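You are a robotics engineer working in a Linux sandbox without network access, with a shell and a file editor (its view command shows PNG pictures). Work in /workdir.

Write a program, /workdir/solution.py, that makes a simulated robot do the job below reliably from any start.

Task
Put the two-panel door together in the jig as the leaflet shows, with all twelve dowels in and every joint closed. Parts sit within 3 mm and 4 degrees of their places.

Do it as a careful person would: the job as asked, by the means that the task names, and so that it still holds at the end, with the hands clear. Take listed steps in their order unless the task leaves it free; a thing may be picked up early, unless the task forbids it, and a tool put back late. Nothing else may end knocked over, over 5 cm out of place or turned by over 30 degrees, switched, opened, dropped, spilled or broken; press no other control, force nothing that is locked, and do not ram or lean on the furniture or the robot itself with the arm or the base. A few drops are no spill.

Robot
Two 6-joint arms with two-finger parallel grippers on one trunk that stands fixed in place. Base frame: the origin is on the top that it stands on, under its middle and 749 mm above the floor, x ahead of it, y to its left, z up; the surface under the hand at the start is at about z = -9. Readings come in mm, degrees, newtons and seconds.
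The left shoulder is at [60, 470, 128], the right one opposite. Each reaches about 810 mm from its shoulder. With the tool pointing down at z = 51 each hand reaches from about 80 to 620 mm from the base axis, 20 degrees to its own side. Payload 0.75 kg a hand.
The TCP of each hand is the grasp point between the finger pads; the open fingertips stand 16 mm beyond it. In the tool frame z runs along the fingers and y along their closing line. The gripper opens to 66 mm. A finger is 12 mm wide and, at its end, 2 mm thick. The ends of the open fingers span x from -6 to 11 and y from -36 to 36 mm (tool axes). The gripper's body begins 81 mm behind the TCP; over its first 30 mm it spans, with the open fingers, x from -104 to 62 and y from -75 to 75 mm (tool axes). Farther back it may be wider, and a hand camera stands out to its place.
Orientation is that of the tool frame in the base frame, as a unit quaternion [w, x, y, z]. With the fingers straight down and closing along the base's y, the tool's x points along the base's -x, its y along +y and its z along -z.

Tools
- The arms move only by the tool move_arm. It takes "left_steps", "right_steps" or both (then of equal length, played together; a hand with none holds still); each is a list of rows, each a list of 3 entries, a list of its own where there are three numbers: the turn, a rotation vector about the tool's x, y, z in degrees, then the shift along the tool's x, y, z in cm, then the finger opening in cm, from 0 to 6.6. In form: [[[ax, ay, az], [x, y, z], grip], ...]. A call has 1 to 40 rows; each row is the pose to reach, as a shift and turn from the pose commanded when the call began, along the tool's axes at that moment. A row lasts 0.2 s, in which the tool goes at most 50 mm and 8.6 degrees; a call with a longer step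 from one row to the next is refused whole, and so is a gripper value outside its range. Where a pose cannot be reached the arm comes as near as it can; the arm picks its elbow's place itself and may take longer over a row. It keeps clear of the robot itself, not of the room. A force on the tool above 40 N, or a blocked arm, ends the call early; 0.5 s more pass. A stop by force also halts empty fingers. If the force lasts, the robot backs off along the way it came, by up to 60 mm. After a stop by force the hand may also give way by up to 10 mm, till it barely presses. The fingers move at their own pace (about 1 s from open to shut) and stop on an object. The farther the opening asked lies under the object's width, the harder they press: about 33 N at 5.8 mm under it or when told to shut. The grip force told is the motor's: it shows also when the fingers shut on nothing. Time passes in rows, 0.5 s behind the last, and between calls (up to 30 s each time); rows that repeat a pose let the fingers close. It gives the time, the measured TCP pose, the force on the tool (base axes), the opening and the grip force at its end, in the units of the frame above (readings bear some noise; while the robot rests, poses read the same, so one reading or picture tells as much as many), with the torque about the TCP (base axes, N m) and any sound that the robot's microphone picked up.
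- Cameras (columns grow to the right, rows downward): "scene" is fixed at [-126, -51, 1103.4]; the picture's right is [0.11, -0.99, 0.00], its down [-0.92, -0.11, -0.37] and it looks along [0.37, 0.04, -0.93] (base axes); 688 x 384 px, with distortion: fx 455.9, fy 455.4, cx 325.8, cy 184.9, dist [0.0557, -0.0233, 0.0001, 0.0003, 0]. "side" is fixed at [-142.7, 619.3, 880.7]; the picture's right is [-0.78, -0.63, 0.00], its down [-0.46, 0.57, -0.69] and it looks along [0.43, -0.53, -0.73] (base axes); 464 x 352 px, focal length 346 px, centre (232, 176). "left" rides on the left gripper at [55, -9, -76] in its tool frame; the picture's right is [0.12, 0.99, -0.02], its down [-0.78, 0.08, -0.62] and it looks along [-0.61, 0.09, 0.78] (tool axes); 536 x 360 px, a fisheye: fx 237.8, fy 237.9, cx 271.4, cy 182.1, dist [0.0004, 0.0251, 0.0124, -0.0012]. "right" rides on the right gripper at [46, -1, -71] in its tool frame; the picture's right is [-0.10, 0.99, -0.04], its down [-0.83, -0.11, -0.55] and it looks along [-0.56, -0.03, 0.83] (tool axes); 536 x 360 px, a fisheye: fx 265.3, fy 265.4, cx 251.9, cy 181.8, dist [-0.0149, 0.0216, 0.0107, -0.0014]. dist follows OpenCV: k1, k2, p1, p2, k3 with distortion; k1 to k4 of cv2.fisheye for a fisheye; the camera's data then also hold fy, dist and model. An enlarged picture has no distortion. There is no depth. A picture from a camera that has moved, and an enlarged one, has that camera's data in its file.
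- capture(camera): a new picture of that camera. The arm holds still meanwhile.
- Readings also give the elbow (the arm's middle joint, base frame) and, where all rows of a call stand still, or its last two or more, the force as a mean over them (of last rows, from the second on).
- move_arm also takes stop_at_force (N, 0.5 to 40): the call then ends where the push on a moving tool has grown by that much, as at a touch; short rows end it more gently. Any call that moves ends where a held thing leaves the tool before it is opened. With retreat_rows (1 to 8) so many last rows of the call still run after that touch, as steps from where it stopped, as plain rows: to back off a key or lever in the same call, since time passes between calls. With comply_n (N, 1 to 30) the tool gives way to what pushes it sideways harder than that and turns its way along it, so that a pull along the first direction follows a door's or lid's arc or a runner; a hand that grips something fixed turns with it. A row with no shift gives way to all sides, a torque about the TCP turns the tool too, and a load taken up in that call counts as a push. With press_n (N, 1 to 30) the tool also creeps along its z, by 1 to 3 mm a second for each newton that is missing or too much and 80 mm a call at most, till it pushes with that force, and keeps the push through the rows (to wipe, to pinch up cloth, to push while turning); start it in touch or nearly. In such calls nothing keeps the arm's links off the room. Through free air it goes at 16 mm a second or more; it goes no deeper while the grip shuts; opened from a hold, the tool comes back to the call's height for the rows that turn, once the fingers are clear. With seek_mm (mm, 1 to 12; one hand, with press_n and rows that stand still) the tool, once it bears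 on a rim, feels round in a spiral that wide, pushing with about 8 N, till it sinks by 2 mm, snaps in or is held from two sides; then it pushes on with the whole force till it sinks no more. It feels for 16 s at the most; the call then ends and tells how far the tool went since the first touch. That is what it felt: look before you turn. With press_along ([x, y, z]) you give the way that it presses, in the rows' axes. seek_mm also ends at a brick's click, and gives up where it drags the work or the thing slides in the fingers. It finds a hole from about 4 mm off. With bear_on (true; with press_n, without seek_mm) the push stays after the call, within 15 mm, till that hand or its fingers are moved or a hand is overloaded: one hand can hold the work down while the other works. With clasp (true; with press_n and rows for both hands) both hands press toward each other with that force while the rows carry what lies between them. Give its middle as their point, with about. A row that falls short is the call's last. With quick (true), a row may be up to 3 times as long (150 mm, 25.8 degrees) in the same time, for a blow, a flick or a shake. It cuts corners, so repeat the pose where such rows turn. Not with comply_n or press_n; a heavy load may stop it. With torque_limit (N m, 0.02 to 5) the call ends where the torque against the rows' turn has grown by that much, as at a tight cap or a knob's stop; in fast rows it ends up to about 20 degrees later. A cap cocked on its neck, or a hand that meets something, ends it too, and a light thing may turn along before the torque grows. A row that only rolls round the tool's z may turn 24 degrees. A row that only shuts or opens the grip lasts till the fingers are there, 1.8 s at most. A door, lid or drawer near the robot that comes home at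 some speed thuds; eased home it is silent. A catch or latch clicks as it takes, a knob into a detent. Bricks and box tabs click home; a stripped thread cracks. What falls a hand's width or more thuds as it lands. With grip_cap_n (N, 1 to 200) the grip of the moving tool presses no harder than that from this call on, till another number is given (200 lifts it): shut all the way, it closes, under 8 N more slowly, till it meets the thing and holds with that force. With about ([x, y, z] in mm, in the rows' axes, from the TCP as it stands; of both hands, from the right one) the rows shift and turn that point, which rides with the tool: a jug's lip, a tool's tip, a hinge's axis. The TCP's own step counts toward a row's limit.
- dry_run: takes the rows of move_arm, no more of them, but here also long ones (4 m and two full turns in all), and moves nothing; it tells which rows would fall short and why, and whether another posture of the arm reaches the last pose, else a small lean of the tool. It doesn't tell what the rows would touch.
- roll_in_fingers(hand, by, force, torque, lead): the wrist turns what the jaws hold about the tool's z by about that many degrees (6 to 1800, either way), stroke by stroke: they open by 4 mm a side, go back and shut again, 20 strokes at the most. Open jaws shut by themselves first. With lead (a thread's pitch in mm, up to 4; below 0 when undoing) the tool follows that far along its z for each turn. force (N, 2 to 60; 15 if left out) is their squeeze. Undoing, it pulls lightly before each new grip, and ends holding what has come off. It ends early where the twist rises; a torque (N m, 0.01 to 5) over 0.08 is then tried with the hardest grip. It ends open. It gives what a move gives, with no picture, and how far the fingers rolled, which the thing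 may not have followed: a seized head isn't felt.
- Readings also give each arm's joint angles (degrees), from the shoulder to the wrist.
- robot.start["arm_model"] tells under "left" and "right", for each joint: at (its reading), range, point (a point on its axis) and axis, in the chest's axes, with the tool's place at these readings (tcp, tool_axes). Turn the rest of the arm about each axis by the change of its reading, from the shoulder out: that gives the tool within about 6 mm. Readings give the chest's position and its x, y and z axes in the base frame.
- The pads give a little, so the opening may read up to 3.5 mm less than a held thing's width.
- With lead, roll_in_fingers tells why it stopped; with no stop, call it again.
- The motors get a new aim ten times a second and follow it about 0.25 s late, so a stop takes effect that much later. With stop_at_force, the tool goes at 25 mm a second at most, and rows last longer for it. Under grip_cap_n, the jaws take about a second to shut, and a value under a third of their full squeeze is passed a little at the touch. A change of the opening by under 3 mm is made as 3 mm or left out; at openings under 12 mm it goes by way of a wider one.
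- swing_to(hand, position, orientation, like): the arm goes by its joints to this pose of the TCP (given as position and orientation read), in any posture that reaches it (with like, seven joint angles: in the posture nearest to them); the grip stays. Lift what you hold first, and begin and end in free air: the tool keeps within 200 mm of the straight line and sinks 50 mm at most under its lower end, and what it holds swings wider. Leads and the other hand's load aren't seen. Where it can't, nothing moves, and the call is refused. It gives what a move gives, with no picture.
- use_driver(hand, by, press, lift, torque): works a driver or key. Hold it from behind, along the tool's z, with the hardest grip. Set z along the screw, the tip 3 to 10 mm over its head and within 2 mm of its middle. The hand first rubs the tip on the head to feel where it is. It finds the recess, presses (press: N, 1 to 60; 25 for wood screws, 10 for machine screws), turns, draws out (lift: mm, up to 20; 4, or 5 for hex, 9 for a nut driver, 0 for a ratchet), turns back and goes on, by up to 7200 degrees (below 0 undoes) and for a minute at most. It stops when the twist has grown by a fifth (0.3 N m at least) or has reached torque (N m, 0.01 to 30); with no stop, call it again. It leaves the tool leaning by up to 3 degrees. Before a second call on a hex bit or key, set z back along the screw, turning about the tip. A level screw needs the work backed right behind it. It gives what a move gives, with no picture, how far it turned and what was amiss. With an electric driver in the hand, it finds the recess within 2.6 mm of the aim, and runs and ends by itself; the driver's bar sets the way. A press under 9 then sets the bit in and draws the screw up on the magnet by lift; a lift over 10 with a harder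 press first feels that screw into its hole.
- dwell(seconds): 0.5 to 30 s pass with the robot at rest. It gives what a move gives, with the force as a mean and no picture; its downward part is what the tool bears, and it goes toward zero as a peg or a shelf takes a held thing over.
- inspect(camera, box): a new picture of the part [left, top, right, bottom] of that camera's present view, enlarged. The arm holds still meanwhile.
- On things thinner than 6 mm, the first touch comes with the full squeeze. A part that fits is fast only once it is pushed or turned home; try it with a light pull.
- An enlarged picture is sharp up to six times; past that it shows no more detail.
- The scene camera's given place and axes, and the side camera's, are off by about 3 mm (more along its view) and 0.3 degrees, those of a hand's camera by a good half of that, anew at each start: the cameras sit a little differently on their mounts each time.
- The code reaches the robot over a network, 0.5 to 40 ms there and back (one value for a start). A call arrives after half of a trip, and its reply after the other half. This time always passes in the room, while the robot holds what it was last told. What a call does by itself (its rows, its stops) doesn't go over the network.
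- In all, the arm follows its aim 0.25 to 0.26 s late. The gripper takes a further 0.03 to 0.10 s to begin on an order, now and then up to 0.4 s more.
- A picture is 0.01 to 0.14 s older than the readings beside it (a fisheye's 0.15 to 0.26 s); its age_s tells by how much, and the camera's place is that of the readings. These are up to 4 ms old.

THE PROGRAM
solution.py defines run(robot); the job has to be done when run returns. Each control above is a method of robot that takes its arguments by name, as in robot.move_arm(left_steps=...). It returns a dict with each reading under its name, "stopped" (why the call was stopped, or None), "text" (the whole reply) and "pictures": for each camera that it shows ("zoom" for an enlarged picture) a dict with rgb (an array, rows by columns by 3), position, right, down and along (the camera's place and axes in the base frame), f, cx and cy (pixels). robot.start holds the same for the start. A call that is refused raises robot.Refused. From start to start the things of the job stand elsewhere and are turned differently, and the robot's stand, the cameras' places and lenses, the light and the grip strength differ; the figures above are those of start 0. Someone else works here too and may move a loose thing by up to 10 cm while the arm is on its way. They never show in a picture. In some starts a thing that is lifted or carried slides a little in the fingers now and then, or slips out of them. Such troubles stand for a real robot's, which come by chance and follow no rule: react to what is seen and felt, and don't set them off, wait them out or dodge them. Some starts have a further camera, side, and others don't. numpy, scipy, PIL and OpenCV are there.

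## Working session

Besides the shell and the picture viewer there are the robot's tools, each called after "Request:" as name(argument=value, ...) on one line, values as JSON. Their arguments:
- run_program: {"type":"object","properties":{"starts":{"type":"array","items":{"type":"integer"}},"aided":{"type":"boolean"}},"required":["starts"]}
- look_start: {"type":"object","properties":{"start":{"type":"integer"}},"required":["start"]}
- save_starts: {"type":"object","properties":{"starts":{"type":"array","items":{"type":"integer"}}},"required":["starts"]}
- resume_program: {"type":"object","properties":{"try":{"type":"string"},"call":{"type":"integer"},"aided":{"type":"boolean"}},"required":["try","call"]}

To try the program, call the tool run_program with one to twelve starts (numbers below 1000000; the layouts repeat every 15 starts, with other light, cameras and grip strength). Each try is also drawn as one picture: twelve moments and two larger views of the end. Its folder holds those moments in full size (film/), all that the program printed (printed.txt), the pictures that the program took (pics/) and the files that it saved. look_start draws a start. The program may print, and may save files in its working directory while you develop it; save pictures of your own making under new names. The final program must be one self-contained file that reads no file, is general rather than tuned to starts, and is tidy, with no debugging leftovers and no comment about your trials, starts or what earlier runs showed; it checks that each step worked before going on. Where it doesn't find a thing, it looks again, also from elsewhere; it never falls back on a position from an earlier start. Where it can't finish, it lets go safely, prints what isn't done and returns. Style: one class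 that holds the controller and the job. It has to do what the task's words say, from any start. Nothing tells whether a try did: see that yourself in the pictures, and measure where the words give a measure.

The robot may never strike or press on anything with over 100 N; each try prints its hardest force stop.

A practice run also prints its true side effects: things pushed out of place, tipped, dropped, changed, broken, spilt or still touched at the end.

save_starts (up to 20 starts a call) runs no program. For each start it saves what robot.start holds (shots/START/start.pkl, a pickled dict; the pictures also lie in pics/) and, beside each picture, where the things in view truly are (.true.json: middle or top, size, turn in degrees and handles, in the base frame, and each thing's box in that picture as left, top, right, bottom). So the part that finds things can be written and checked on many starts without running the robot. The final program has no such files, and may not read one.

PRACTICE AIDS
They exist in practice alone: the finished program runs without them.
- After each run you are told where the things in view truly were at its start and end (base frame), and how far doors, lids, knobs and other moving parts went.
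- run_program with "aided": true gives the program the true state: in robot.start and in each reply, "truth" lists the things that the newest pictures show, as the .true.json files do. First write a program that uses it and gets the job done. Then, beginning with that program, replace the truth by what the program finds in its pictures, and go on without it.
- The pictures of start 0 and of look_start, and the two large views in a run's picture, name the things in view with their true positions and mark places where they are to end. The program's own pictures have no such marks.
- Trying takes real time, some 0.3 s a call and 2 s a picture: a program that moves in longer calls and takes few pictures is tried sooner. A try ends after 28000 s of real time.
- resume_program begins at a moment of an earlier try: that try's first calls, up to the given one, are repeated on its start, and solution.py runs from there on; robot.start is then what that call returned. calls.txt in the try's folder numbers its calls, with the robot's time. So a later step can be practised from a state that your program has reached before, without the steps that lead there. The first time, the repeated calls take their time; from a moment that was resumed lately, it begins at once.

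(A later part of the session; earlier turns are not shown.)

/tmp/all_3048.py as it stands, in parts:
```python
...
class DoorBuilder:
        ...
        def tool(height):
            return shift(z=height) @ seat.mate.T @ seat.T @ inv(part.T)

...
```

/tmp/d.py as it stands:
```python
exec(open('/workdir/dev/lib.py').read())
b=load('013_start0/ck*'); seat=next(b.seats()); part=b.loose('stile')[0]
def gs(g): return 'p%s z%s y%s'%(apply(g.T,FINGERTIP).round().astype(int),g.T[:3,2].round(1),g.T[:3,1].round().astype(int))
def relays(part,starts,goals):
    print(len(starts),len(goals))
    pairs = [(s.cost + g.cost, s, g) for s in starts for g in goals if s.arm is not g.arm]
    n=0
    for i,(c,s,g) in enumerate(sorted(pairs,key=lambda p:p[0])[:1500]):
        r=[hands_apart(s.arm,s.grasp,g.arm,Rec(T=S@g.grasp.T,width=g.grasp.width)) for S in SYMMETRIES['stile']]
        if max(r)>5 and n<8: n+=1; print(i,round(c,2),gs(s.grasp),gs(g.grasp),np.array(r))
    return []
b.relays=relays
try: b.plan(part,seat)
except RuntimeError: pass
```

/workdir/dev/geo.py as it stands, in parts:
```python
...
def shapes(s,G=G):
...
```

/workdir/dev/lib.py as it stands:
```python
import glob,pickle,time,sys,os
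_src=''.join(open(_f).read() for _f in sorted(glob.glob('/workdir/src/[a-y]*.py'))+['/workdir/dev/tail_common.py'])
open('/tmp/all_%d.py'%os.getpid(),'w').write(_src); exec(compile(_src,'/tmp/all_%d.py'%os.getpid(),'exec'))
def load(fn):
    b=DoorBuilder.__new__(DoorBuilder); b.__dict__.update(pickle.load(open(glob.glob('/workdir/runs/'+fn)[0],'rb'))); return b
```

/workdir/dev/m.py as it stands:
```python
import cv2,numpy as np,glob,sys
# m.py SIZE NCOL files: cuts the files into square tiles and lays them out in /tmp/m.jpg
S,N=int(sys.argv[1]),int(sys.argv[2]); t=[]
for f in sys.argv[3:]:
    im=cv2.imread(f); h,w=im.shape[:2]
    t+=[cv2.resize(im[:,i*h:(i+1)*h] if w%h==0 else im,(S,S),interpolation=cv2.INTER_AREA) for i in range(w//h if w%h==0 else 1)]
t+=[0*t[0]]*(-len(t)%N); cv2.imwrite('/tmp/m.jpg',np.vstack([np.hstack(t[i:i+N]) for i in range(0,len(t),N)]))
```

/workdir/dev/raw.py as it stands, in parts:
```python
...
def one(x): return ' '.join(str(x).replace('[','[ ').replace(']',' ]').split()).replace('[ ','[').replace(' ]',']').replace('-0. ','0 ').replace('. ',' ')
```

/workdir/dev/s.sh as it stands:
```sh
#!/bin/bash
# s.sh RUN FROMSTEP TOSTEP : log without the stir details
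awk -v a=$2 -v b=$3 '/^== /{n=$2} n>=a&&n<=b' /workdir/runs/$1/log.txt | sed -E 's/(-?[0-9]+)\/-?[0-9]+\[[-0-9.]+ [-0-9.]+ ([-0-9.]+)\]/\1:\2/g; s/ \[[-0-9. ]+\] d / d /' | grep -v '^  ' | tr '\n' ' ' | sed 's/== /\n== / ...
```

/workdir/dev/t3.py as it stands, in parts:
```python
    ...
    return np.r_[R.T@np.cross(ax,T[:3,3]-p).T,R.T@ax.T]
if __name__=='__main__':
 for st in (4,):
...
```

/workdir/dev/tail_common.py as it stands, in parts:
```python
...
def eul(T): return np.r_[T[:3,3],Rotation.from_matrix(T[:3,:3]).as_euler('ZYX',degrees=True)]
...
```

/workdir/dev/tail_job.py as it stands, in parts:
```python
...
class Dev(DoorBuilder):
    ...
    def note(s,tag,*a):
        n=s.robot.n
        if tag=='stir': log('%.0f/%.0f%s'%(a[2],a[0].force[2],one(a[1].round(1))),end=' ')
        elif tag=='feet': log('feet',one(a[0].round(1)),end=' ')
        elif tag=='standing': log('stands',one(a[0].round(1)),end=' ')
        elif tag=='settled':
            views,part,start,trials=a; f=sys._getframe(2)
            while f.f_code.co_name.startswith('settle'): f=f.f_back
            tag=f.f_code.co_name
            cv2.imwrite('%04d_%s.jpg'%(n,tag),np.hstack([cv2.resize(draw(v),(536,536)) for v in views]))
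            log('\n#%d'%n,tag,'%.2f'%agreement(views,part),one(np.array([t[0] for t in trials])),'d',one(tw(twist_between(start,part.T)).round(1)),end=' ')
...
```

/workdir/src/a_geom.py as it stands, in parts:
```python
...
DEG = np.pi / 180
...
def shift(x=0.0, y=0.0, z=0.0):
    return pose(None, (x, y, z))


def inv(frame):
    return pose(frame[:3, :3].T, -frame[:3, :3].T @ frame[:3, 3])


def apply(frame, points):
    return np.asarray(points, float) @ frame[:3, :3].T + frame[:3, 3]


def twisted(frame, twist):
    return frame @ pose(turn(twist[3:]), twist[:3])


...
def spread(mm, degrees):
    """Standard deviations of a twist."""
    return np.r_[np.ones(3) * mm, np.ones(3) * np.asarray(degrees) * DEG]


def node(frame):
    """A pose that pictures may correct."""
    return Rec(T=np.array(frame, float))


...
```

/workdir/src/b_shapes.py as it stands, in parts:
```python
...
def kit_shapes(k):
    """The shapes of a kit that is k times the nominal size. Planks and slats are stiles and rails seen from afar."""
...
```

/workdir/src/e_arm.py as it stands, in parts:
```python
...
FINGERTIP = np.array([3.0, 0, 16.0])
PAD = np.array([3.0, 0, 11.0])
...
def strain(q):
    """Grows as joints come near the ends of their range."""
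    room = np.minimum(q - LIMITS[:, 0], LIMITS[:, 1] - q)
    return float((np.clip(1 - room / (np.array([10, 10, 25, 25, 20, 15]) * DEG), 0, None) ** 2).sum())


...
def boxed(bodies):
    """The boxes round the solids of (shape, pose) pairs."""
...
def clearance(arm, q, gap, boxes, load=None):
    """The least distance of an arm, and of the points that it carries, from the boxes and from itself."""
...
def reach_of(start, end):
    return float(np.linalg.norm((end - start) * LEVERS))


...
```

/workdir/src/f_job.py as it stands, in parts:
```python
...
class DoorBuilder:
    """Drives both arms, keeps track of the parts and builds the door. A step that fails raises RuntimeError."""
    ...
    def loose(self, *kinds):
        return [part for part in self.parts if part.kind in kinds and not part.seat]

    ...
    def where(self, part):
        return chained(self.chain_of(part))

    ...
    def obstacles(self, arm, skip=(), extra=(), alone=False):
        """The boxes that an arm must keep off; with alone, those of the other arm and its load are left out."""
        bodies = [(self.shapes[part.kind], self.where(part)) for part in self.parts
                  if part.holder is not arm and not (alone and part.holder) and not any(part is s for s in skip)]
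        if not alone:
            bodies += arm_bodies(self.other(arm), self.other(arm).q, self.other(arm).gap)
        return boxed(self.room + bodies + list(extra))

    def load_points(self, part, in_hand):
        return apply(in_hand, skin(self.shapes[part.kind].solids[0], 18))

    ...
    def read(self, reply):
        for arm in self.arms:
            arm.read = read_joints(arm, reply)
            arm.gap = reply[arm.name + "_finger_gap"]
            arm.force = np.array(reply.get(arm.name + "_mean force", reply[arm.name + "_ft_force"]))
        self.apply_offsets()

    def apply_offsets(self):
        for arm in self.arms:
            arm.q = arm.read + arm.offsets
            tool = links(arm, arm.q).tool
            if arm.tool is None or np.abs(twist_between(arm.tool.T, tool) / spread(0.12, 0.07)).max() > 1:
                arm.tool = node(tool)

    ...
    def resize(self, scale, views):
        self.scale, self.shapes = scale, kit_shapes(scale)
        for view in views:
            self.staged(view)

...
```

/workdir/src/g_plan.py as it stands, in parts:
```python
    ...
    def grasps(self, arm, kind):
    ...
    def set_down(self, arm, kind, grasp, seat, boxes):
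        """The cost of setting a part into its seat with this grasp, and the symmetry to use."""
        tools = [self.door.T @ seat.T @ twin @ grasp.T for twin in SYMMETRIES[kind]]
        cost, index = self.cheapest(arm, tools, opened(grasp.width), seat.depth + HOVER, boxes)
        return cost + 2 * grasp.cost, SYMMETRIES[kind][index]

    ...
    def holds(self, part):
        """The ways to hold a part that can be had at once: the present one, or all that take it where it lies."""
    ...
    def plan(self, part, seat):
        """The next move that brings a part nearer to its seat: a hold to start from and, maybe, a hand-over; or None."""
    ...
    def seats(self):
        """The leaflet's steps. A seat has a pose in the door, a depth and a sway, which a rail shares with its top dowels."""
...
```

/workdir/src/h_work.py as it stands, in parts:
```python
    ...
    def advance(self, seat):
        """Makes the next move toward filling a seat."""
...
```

View /tmp/m.jpg

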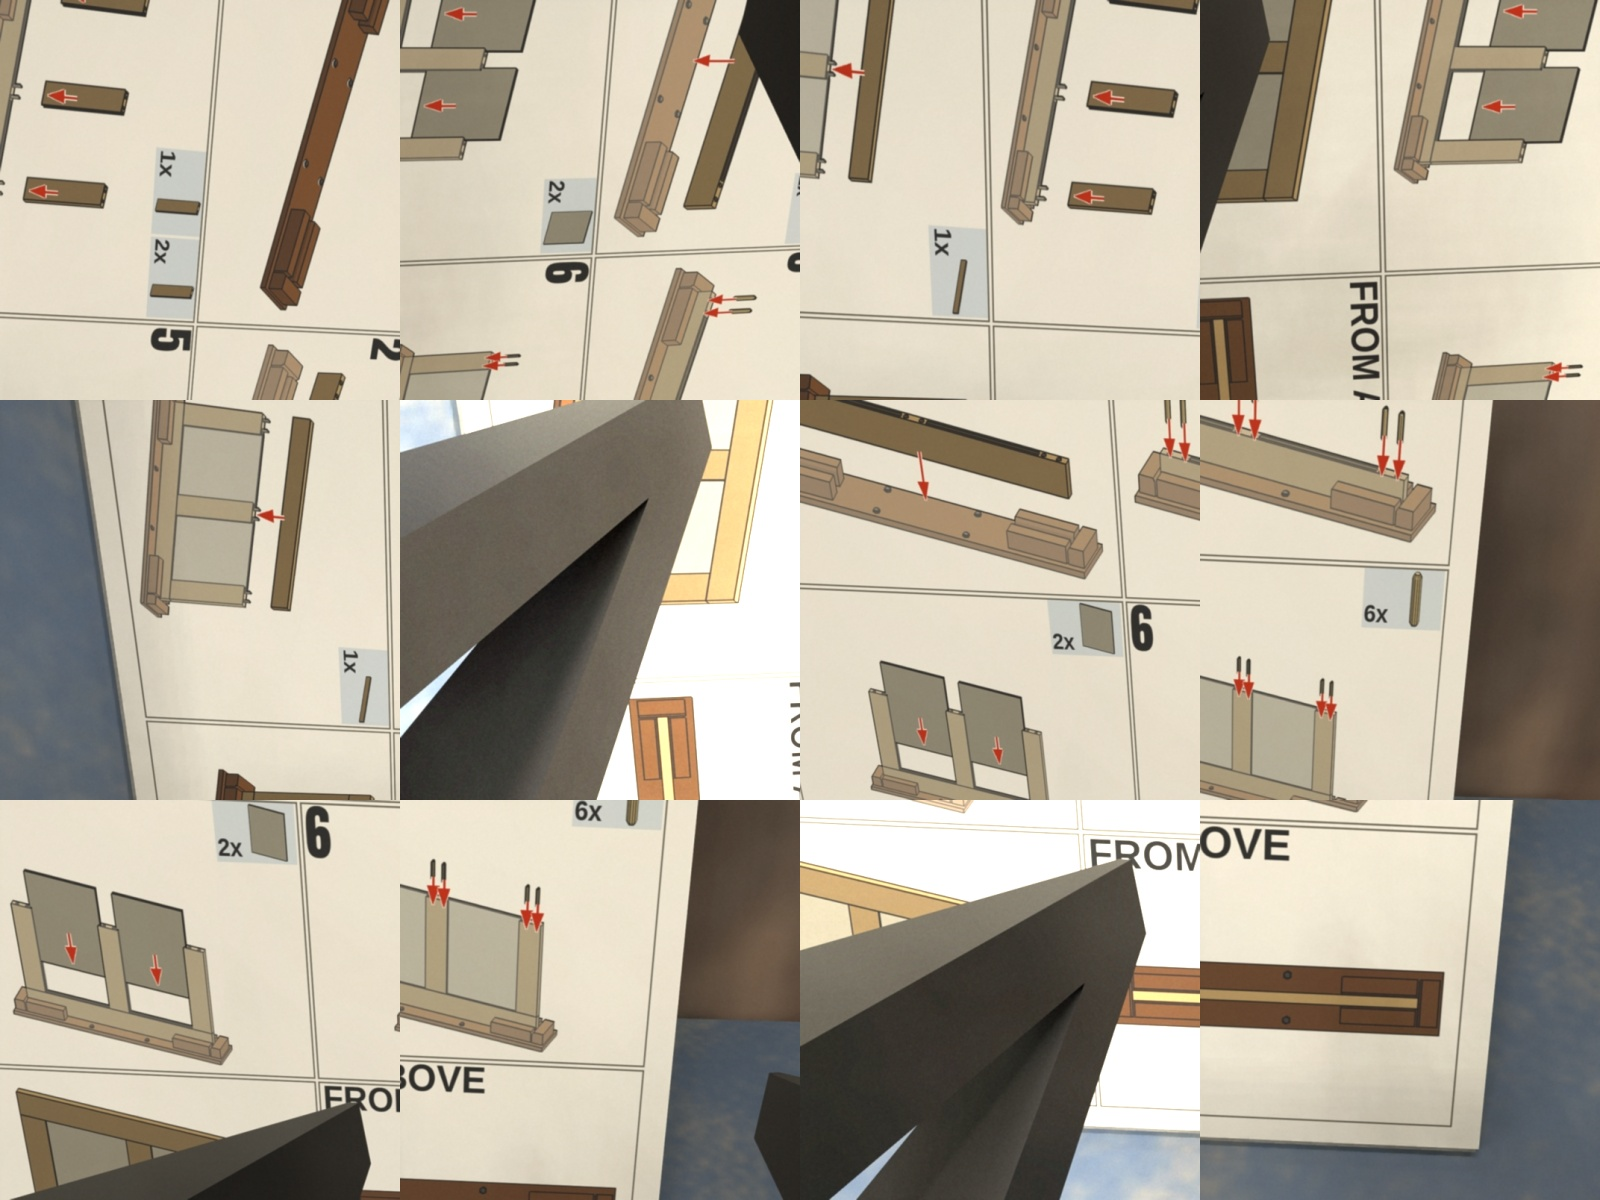

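```bash
cd /workdir && python3 -c "
import cv2,numpy as np
k=536/400
def c(f,x0,y0,x1,y1): return cv2.rotate(cv2.resize(cv2.imread('runs/040_start7/'+f)[int(y0*k):int(y0*k)+int((y1-y0)*k),int(x0*k):int(x0*k)+int((x1-x0)*k)],None,fx=4,fy=4,interpolation=cv2.INTER_CUBIC),cv2.ROTATE_90_COUNTERCLOCKWISE)
cv2.imwrite('/tmp/m.png',np.hstack([c('leaf0_10.png',200,75,380,225),c('leaf0_20.png',140,80,320,230)]))"
```

```text
(no output)
```

View /tmp/m.png

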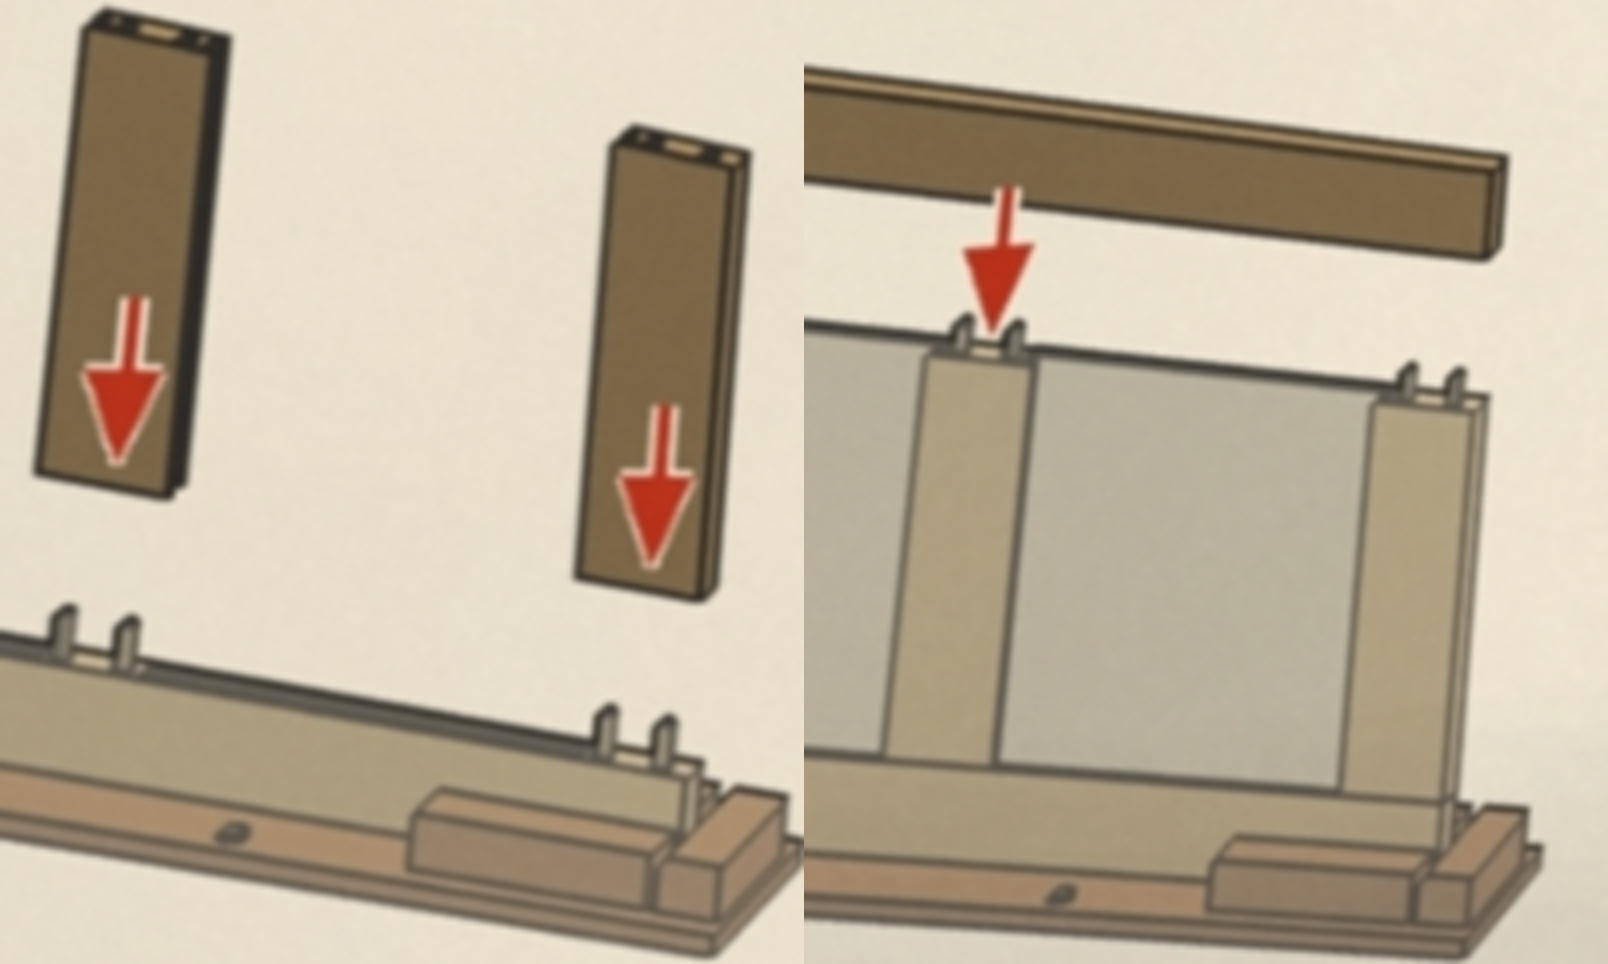

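```bash
cd /workdir
cat > dev/fake.py <<'E'
exec(open('/workdir/dev/lib.py').read()); exec(open('/workdir/dev/raw.py').read())
import traceback
def gs(g): return '%s/%s'%(one(apply(g.T,FINGERTIP).round().astype(int)),one((g.T[:3,2]*10).round().astype(int)))
class Fake(DoorBuilder):
    def note(s,*a): pass
    def say(s,*a): s.out.append(' '.join(map(str,a)))
    def aims(s,arm,path,forces=0): return [q-arm.offsets for q in path]
    def play(s,arm,aims,**o):
        s.t+=0.5+0.2*len(aims); s.n+=1; arm.read=arm.aim=aims[-1]; arm.gap=max(arm.grip,getattr(arm,'fw',0)); s.apply_offsets()
    def follow(s,arm,path,*a,**k):
        door=[(s.shapes[p.kind],s.where(p)) for p in s.parts if p.seat and not p.holder and p.kind!='stile']
        if sys._getframe(1).f_code.co_name!='glide' and door:
            bx=boxed(door); ld=s.load_points(arm.held,arm.held.T) if arm.held else None
            c=[clearance(arm,q,arm.gap,bx,ld) for a_,b_ in zip(path,path[1:]) for q in np.linspace(a_,b_,int(reach_of(a_,b_)/20)+2)]
            if min(c)<min(c[0],c[-1])-3 and min(c)<25: s.close.append(int(min(c)))
        DoorBuilder.follow(s,arm,path,*a,**k)
    def look(s,arm,points,least=0): s.n+=1; return Rec(chain=[arm.tool,node(arm.camera)])
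    def measure(s,*a,**k): pass
    def check(s,*a,**k): pass
    def settle(s,views,part,*a,**k):
        f=sys._getframe(1).f_code.co_name
        if f=='standing' or sys._getframe(2).f_code.co_name=='put':
            if len(views)<(3 if part.kind!='stile' or not s.steps[0].done else 6): s.say('VIEWS',len(views))
        if f=='standing': part.looks=getattr(part,'looks',0)+1; part.T=shift(z=([part.seat.depth-6,4,0,0,0] if part.kind=='dowel' else [4,0,0,0])[part.looks-1])@part.seat.T
        return 1.
    def close_on(s,arm,part,grasp):
        arm.fw=grasp.width-1; DoorBuilder.close_on(s,arm,part,grasp); arm.fw=0
        part.T=twisted(shift(*PAD),s.noise.normal(size=6)*spread([1,0,1],[0,3 if part.kind=='dowel' else 1,0]))@shift(*-PAD)@part.T
        s.say(sys._getframe(2).f_code.co_name[:4].replace('adva','pass'),arm.name[0],gs(grasp))
    def push_in(s,part,seat):
        a=part.holder; s.say('in%d'%(np.arccos(-a.tool.T[2,2])/DEG),'s%.1f'%strain(a.q)); DoorBuilder.push_in(s,part,seat)
    def tamping_pose(s,*a):
        r=DoorBuilder.tamping_pose(s,*a); s.say('t'+r.arm.name[0]+'%d'%(np.arccos(-r.tool[2,2].clip(-1,1))/DEG+.5)); return r
def first(n):
    pat='034_start%d'%n if n<7 else '036_start%d'%n
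    if n==1: pat='*_start1'
    fs=sorted(f for f in glob.glob('/workdir/runs/%s/ck_4?.pkl'%pat)); return fs[-1]
def make(fn,seed=0):
    b=Fake.__new__(Fake); b.__dict__.update(pickle.load(open(fn,'rb'))); b.shapes=kit_shapes(b.scale); b.t=b.n=0; b.out=[]; b.close=[]; b.noise=np.random.default_rng(seed); return b
def go(b,n,verbose):
    t0=time.time()
    for i,seat in enumerate(b.steps):
        b.out=[]; bad=0
        try:
            for k in range(9):
                if not seat.done: b.advance(seat)
            assert seat.done
        except Exception as e: bad=1; b.say('FAIL',repr(e),[f.name for f in traceback.extract_tb(e.__traceback__)][2:])
        txt=' | '.join(b.out)
        if b.out and (i in verbose or bad or 'VIEWS' in txt or txt.count('pass')>1): print(n,i,seat.kind,txt,flush=True)
        if bad: break
    print(n,'t=%d calls=%d cpu=%d close'%(b.t,b.n,time.time()-t0),sorted(b.close)[:8],len(b.close),flush=True)
if __name__=='__main__':
    for n in eval(sys.argv[1]):
        b=make(first(n),int(os.environ.get('SEED',0))); b.steps=b.seats(); go(b,n,eval(sys.argv[2]) if len(sys.argv)>2 else ())
E
ls runs/*_start1/ck_4?.pkl; (OMP_NUM_THREADS=1 python3 dev/fake.py '[6]' 'range(19)' > /tmp/a.txt 2>&1 & OMP_NUM_THREADS=1 python3 dev/fake.py '[0,4]' > /tmp/b.txt 2>&1; wait); cat /tmp/a.txt /tmp/b.txt | cut -c1-330
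```

```text
runs/013_start1/ck_47.pkl
runs/014_start1/ck_46.pkl
6 0 stile pick l [-27 -2 0]/[5 -9 0] | pass r [-2 0 -1]/[-5 0 -9] | in30 s0.0 | tl0 | tr0
6 1 dowel set_ l [1 -4 0]/[3 -10 0] | pick r [0 0 4]/[0 0 -10] | in1 s0.0 | pres r [0 0 4]/[0 0 -10] | in0 s0.0 | tr0
6 2 dowel pick r [-1 0 5]/[-3 0 -10] | in14 s0.0 | pres r [1 0 5]/[3 0 -10] | in15 s0.0 | tr0
6 3 dowel pick r [-2 -1 7]/[-4 -2 -9] | in34 s0.0 | pres l [0 0 4]/[0 0 -10] | in0 s0.0 | tl0
6 4 dowel pick r [-2 0 7]/[-5 0 -9] | in26 s0.0 | pres l [0 0 4]/[0 0 -10] | in0 s0.0 | tl0
6 5 dowel pick r [0 0 4]/[0 0 -10] | in0 s0.0 | pres r [0 0 4]/[0 0 -10] | in0 s0.0 | tr0
6 6 dowel pick r [0 0 4]/[0 0 -10] | in1 s0.0 | pres r [0 0 4]/[0 0 -10] | in0 s0.0 | tr0
6 7 twin pick l [0 -5 0]/[0 -10 0] | in89 s0.0 | tr10
6 8 rail pick l [0 -5 0]/[0 -10 0] | pass r [0 0 44]/[0 0 -10] | in0 s0.0 | tr0
6 9 rail pick l [0 -5 0]/[0 -10 0] | in90 s0.0 | tl0
6 10 panel pick r [22 0 55]/[-7 0 -7] | in44 s0.0 | tl10
6 11 panel pick r [-1 0 37]/[-3 0 -10] | in15 s0.1 | tr0
6 12 dowel pick r [1 1 5]/[2 1 -10] | in11 s0.0 | pres r [1 0 5]/[3 0 -10] | in15 s0.0 | tr20
6 13 dowel pick r [1 0 5]/[3 0 -10] | in16 s0.0 | pres r [1 0 5]/[3 0 -10] | in15 s0.0 | tr10
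6 14 dowel pick r [-2 -1 8]/[-6 -4 -7] | in44 s0.2 | pres l [-2 -1 8]/[-6 -4 -7] | in44 s0.0 | tl0
6 15 dowel pick r [-2 -1 8]/[-6 -4 -7] | in45 s0.0 | pres l [-1 0 5]/[-3 0 -10] | in14 s0.0 | tl0
6 16 dowel pick r [0 0 4]/[0 0 -10] | in5 s0.0 | pres r [2 0 7]/[5 0 -9] | in30 s0.0 | tr0
6 17 dowel pick r [0 0 4]/[0 0 -10] | in5 s0.0 | pres r [0 0 4]/[0 0 -10] | in0 s0.0 | tr0
6 18 stile pick l [-28 -4 0]/[3 -10 0] | pass r [28 0 2]/[-3 0 10] | in14 s0.0 | tl0 | tr0
6 t=3145 calls=1127 cpu=109 close [-5, 15, 16, 17, 18, 18, 19, 20] 25
0 1 dowel FAIL RuntimeError('no hand can get at the stile') ['set_aside', 'hold_for']
0 t=136 calls=69 cpu=7 close [] 0
4 10 panel pick r [0 0 35]/[0 0 -10] | FAIL RuntimeError('the left arm has no free way') ['hand_over', 'travel', 'route']
4 t=1585 calls=580 cpu=66 close [-5, 10, 10, 11, 11, 12, 13, 15] 26
```

```bash
cd /workdir && dev/s.sh 034_start6 14 14 | cut -c1-700; cat > /tmp/t.py <<'E'
__name__='x'; exec(open('/workdir/dev/fake.py').read())
fs=sorted(glob.glob('/workdir/runs/034_start6/ck_1???.pkl'))[-10:-6]
for f in fs:
    b=make(f); arm=[a for a in b.arms if a.held][0]; part=arm.held; seat=b.steps[14]; h=b.holds(part)[0]
    pl=b.plan(part,seat)
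    print(f[-8:],arm.name,gs(h.grasp),b.set_down(arm,'dowel',h.grasp,seat,b.obstacles(arm,alone=True))[0],pl.cost,pl.take and gs(pl.take))
for arm in b.arms: print([(gs(g),round(b.set_down(arm,'dowel',g,seat,b.obstacles(arm,alone=True))[0],1)) for g in b.grasps(arm,'dowel')])
print(eul(b.where(b.steps[9].part))-eul(b.door.T@b.steps[9].T),eul(b.where(b.steps[10].part))-eul(b.door.T@b.steps[10].T))
E
python3 /tmp/t.py; python3 dev/m.py 400 4 $(ls runs/034_start6/1*hand_over.jpg | head -2)
```

```text
== 14 dowel t=2568  #1107 take 0.94 d [-0.3 0.1 0.3 0.3 0 0.] ck1115  #1122 hand_over 0.93 d [0.3 -0.7 -0.2 -0.4 -0.1 -0.] ck1132  #1136 hand_over 0.97 d [0.1 0.4 0.7 0.2 -0.1 0.] ck1143  #1147 hand_over 0.94 d [0.4 -0.3 -0.7 -0.4 -0.2 0.] ck1154  #1158 hand_over 0.93 d [-0.1 -0.4 0.4 0.3 -0.2 -0.] ck1165  #1169 hand_over 0.94 d [0.7 -0.3 -0.3 -0.2 0.1 -0.] ck1176  #1179 hand_over 0.92 d [-0.2 -0.9 0.6 0.5 0 0.] ck1187  #1190 hand_over 0.93 d [0.1 -0.3 -0.8 -0.5 0 -0.] ck1197  #1201 hand_over 0.91 d [-0.1 -0.5 0.3 0.3 -0.1 0.] ck1211 Traceback (most recent call last): AssertionError  ck1211  Traceback (most recent call last):
  File "/tmp/t.py", line 4, in <module>
    b=make(f); arm=[a for a in b.arms if a.held][0]; part=arm.held; seat=b.steps[14]; h=b.holds(part)[0]
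                   ~~~~~~~~~~~~~~~~~~~~~~~~~~~~~^^^
IndexError: list index out of range
```

View /tmp/m.jpg

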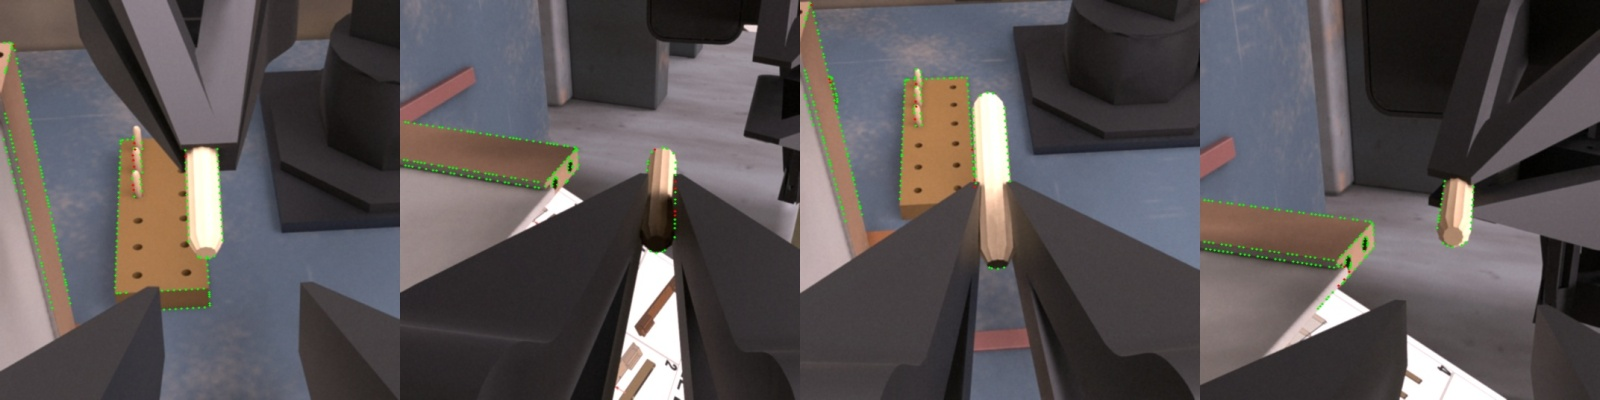

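```bash
cd /workdir && sed -i 's/\[-10:-6\]/[-9:-5]/' /tmp/t.py && python3 /tmp/t.py
```

```text
1115.pkl right [0 0 4]/[0 0 -10] inf 5.300431370632859 [-1 -2 -7]/[-2 -4 9]
1132.pkl left [-1 -2 -6]/[-2 -4 9] inf 12.949565408780893 [0 0 4]/[0 0 -10]
1143.pkl right [0 0 5]/[0 0 -10] inf 5.288262590557312 [-1 -2 -7]/[-2 -4 9]
1154.pkl left [-1 -1 -6]/[-2 -4 9] inf 12.98531837421405 [0 0 4]/[0 0 -10]
[('[3 0 8]/[7 0 -7]', np.float64(inf)), ('[2 0 7]/[5 0 -9]', np.float64(2.4)), ('[1 0 5]/[3 0 -10]', np.float64(inf)), ('[0 0 4]/[0 0 -10]', np.float64(inf)), ('[-1 0 5]/[-3 0 -10]', np.float64(inf)), ('[-2 0 7]/[-5 0 -9]', np.float64(3.2)), ('[-3 0 8]/[-7 0 -7]', np.float64(inf)), ('[-3 0 10]/[-10 0 0]', np.float64(inf)), ('[-3 0 -10]/[-10 0 0]', np.float64(inf))]
[('[3 0 8]/[7 0 -7]', np.float64(inf)), ('[2 0 7]/[5 0 -9]', np.float64(inf)), ('[1 0 5]/[3 0 -10]', np.float64(inf)), ('[0 0 4]/[0 0 -10]', np.float64(inf)), ('[-1 0 5]/[-3 0 -10]', np.float64(inf)), ('[-2 0 7]/[-5 0 -9]', np.float64(inf)), ('[-3 0 8]/[-7 0 -7]', np.float64(inf)), ('[-3 0 10]/[-10 0 0]', np.float64(inf)), ('[-3 0 -10]/[-10 0 0]', np.float64(inf))]
[-1.    0.19  0.53  0.65  0.18  0.43] [-0.24  1.22  0.26  0.11 -0.05 -0.47]
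```

```bash
cd /workdir && cat > /tmp/t.py <<'E'
__name__='x'; exec(open('/workdir/dev/fake.py').read())
for n in range(15):
    b=make(first(n)); o=[]
    for p in b.loose('stile'):
        L=inv(b.jig.T)@p.T; h=b.holds(p)
        o.append('%s yaw %.0f roll %.0f holds %d %.1f'%(one(L[:3,3].round(1)),np.degrees(np.arctan(L[1,0]/L[0,0])),np.degrees(np.arcsin(L[2,2])),len(h),min([x.cost for x in h]+[99])))
    print(n,' | '.join(o))
E
python3 /tmp/t.py; python3 dev/m.py 500 3 runs/034_start0/0*take.jpg runs/034_start0/fail_scene.jpg runs/034_start0/fail_left.jpg
```

```text
0 [23 66.5 8.9] yaw 0 roll -0 holds 178 1.3 | [-34.9 -56.1 8.1] yaw 1 roll -7 holds 0 99.0Traceback (most recent call last):
  File "/tmp/t.py", line 4, in <module>
    for p in b.loose('stile'):
             ~~~~~~~^^^^^^^^^
  File "/tmp/all_6482.py", line 931, in loose
    return [part for part in self.parts if part.kind in kinds and not part.seat]
                                                                      ^^^^^^^^^
AttributeError: 'types.SimpleNamespace' object has no attribute 'seat'
```

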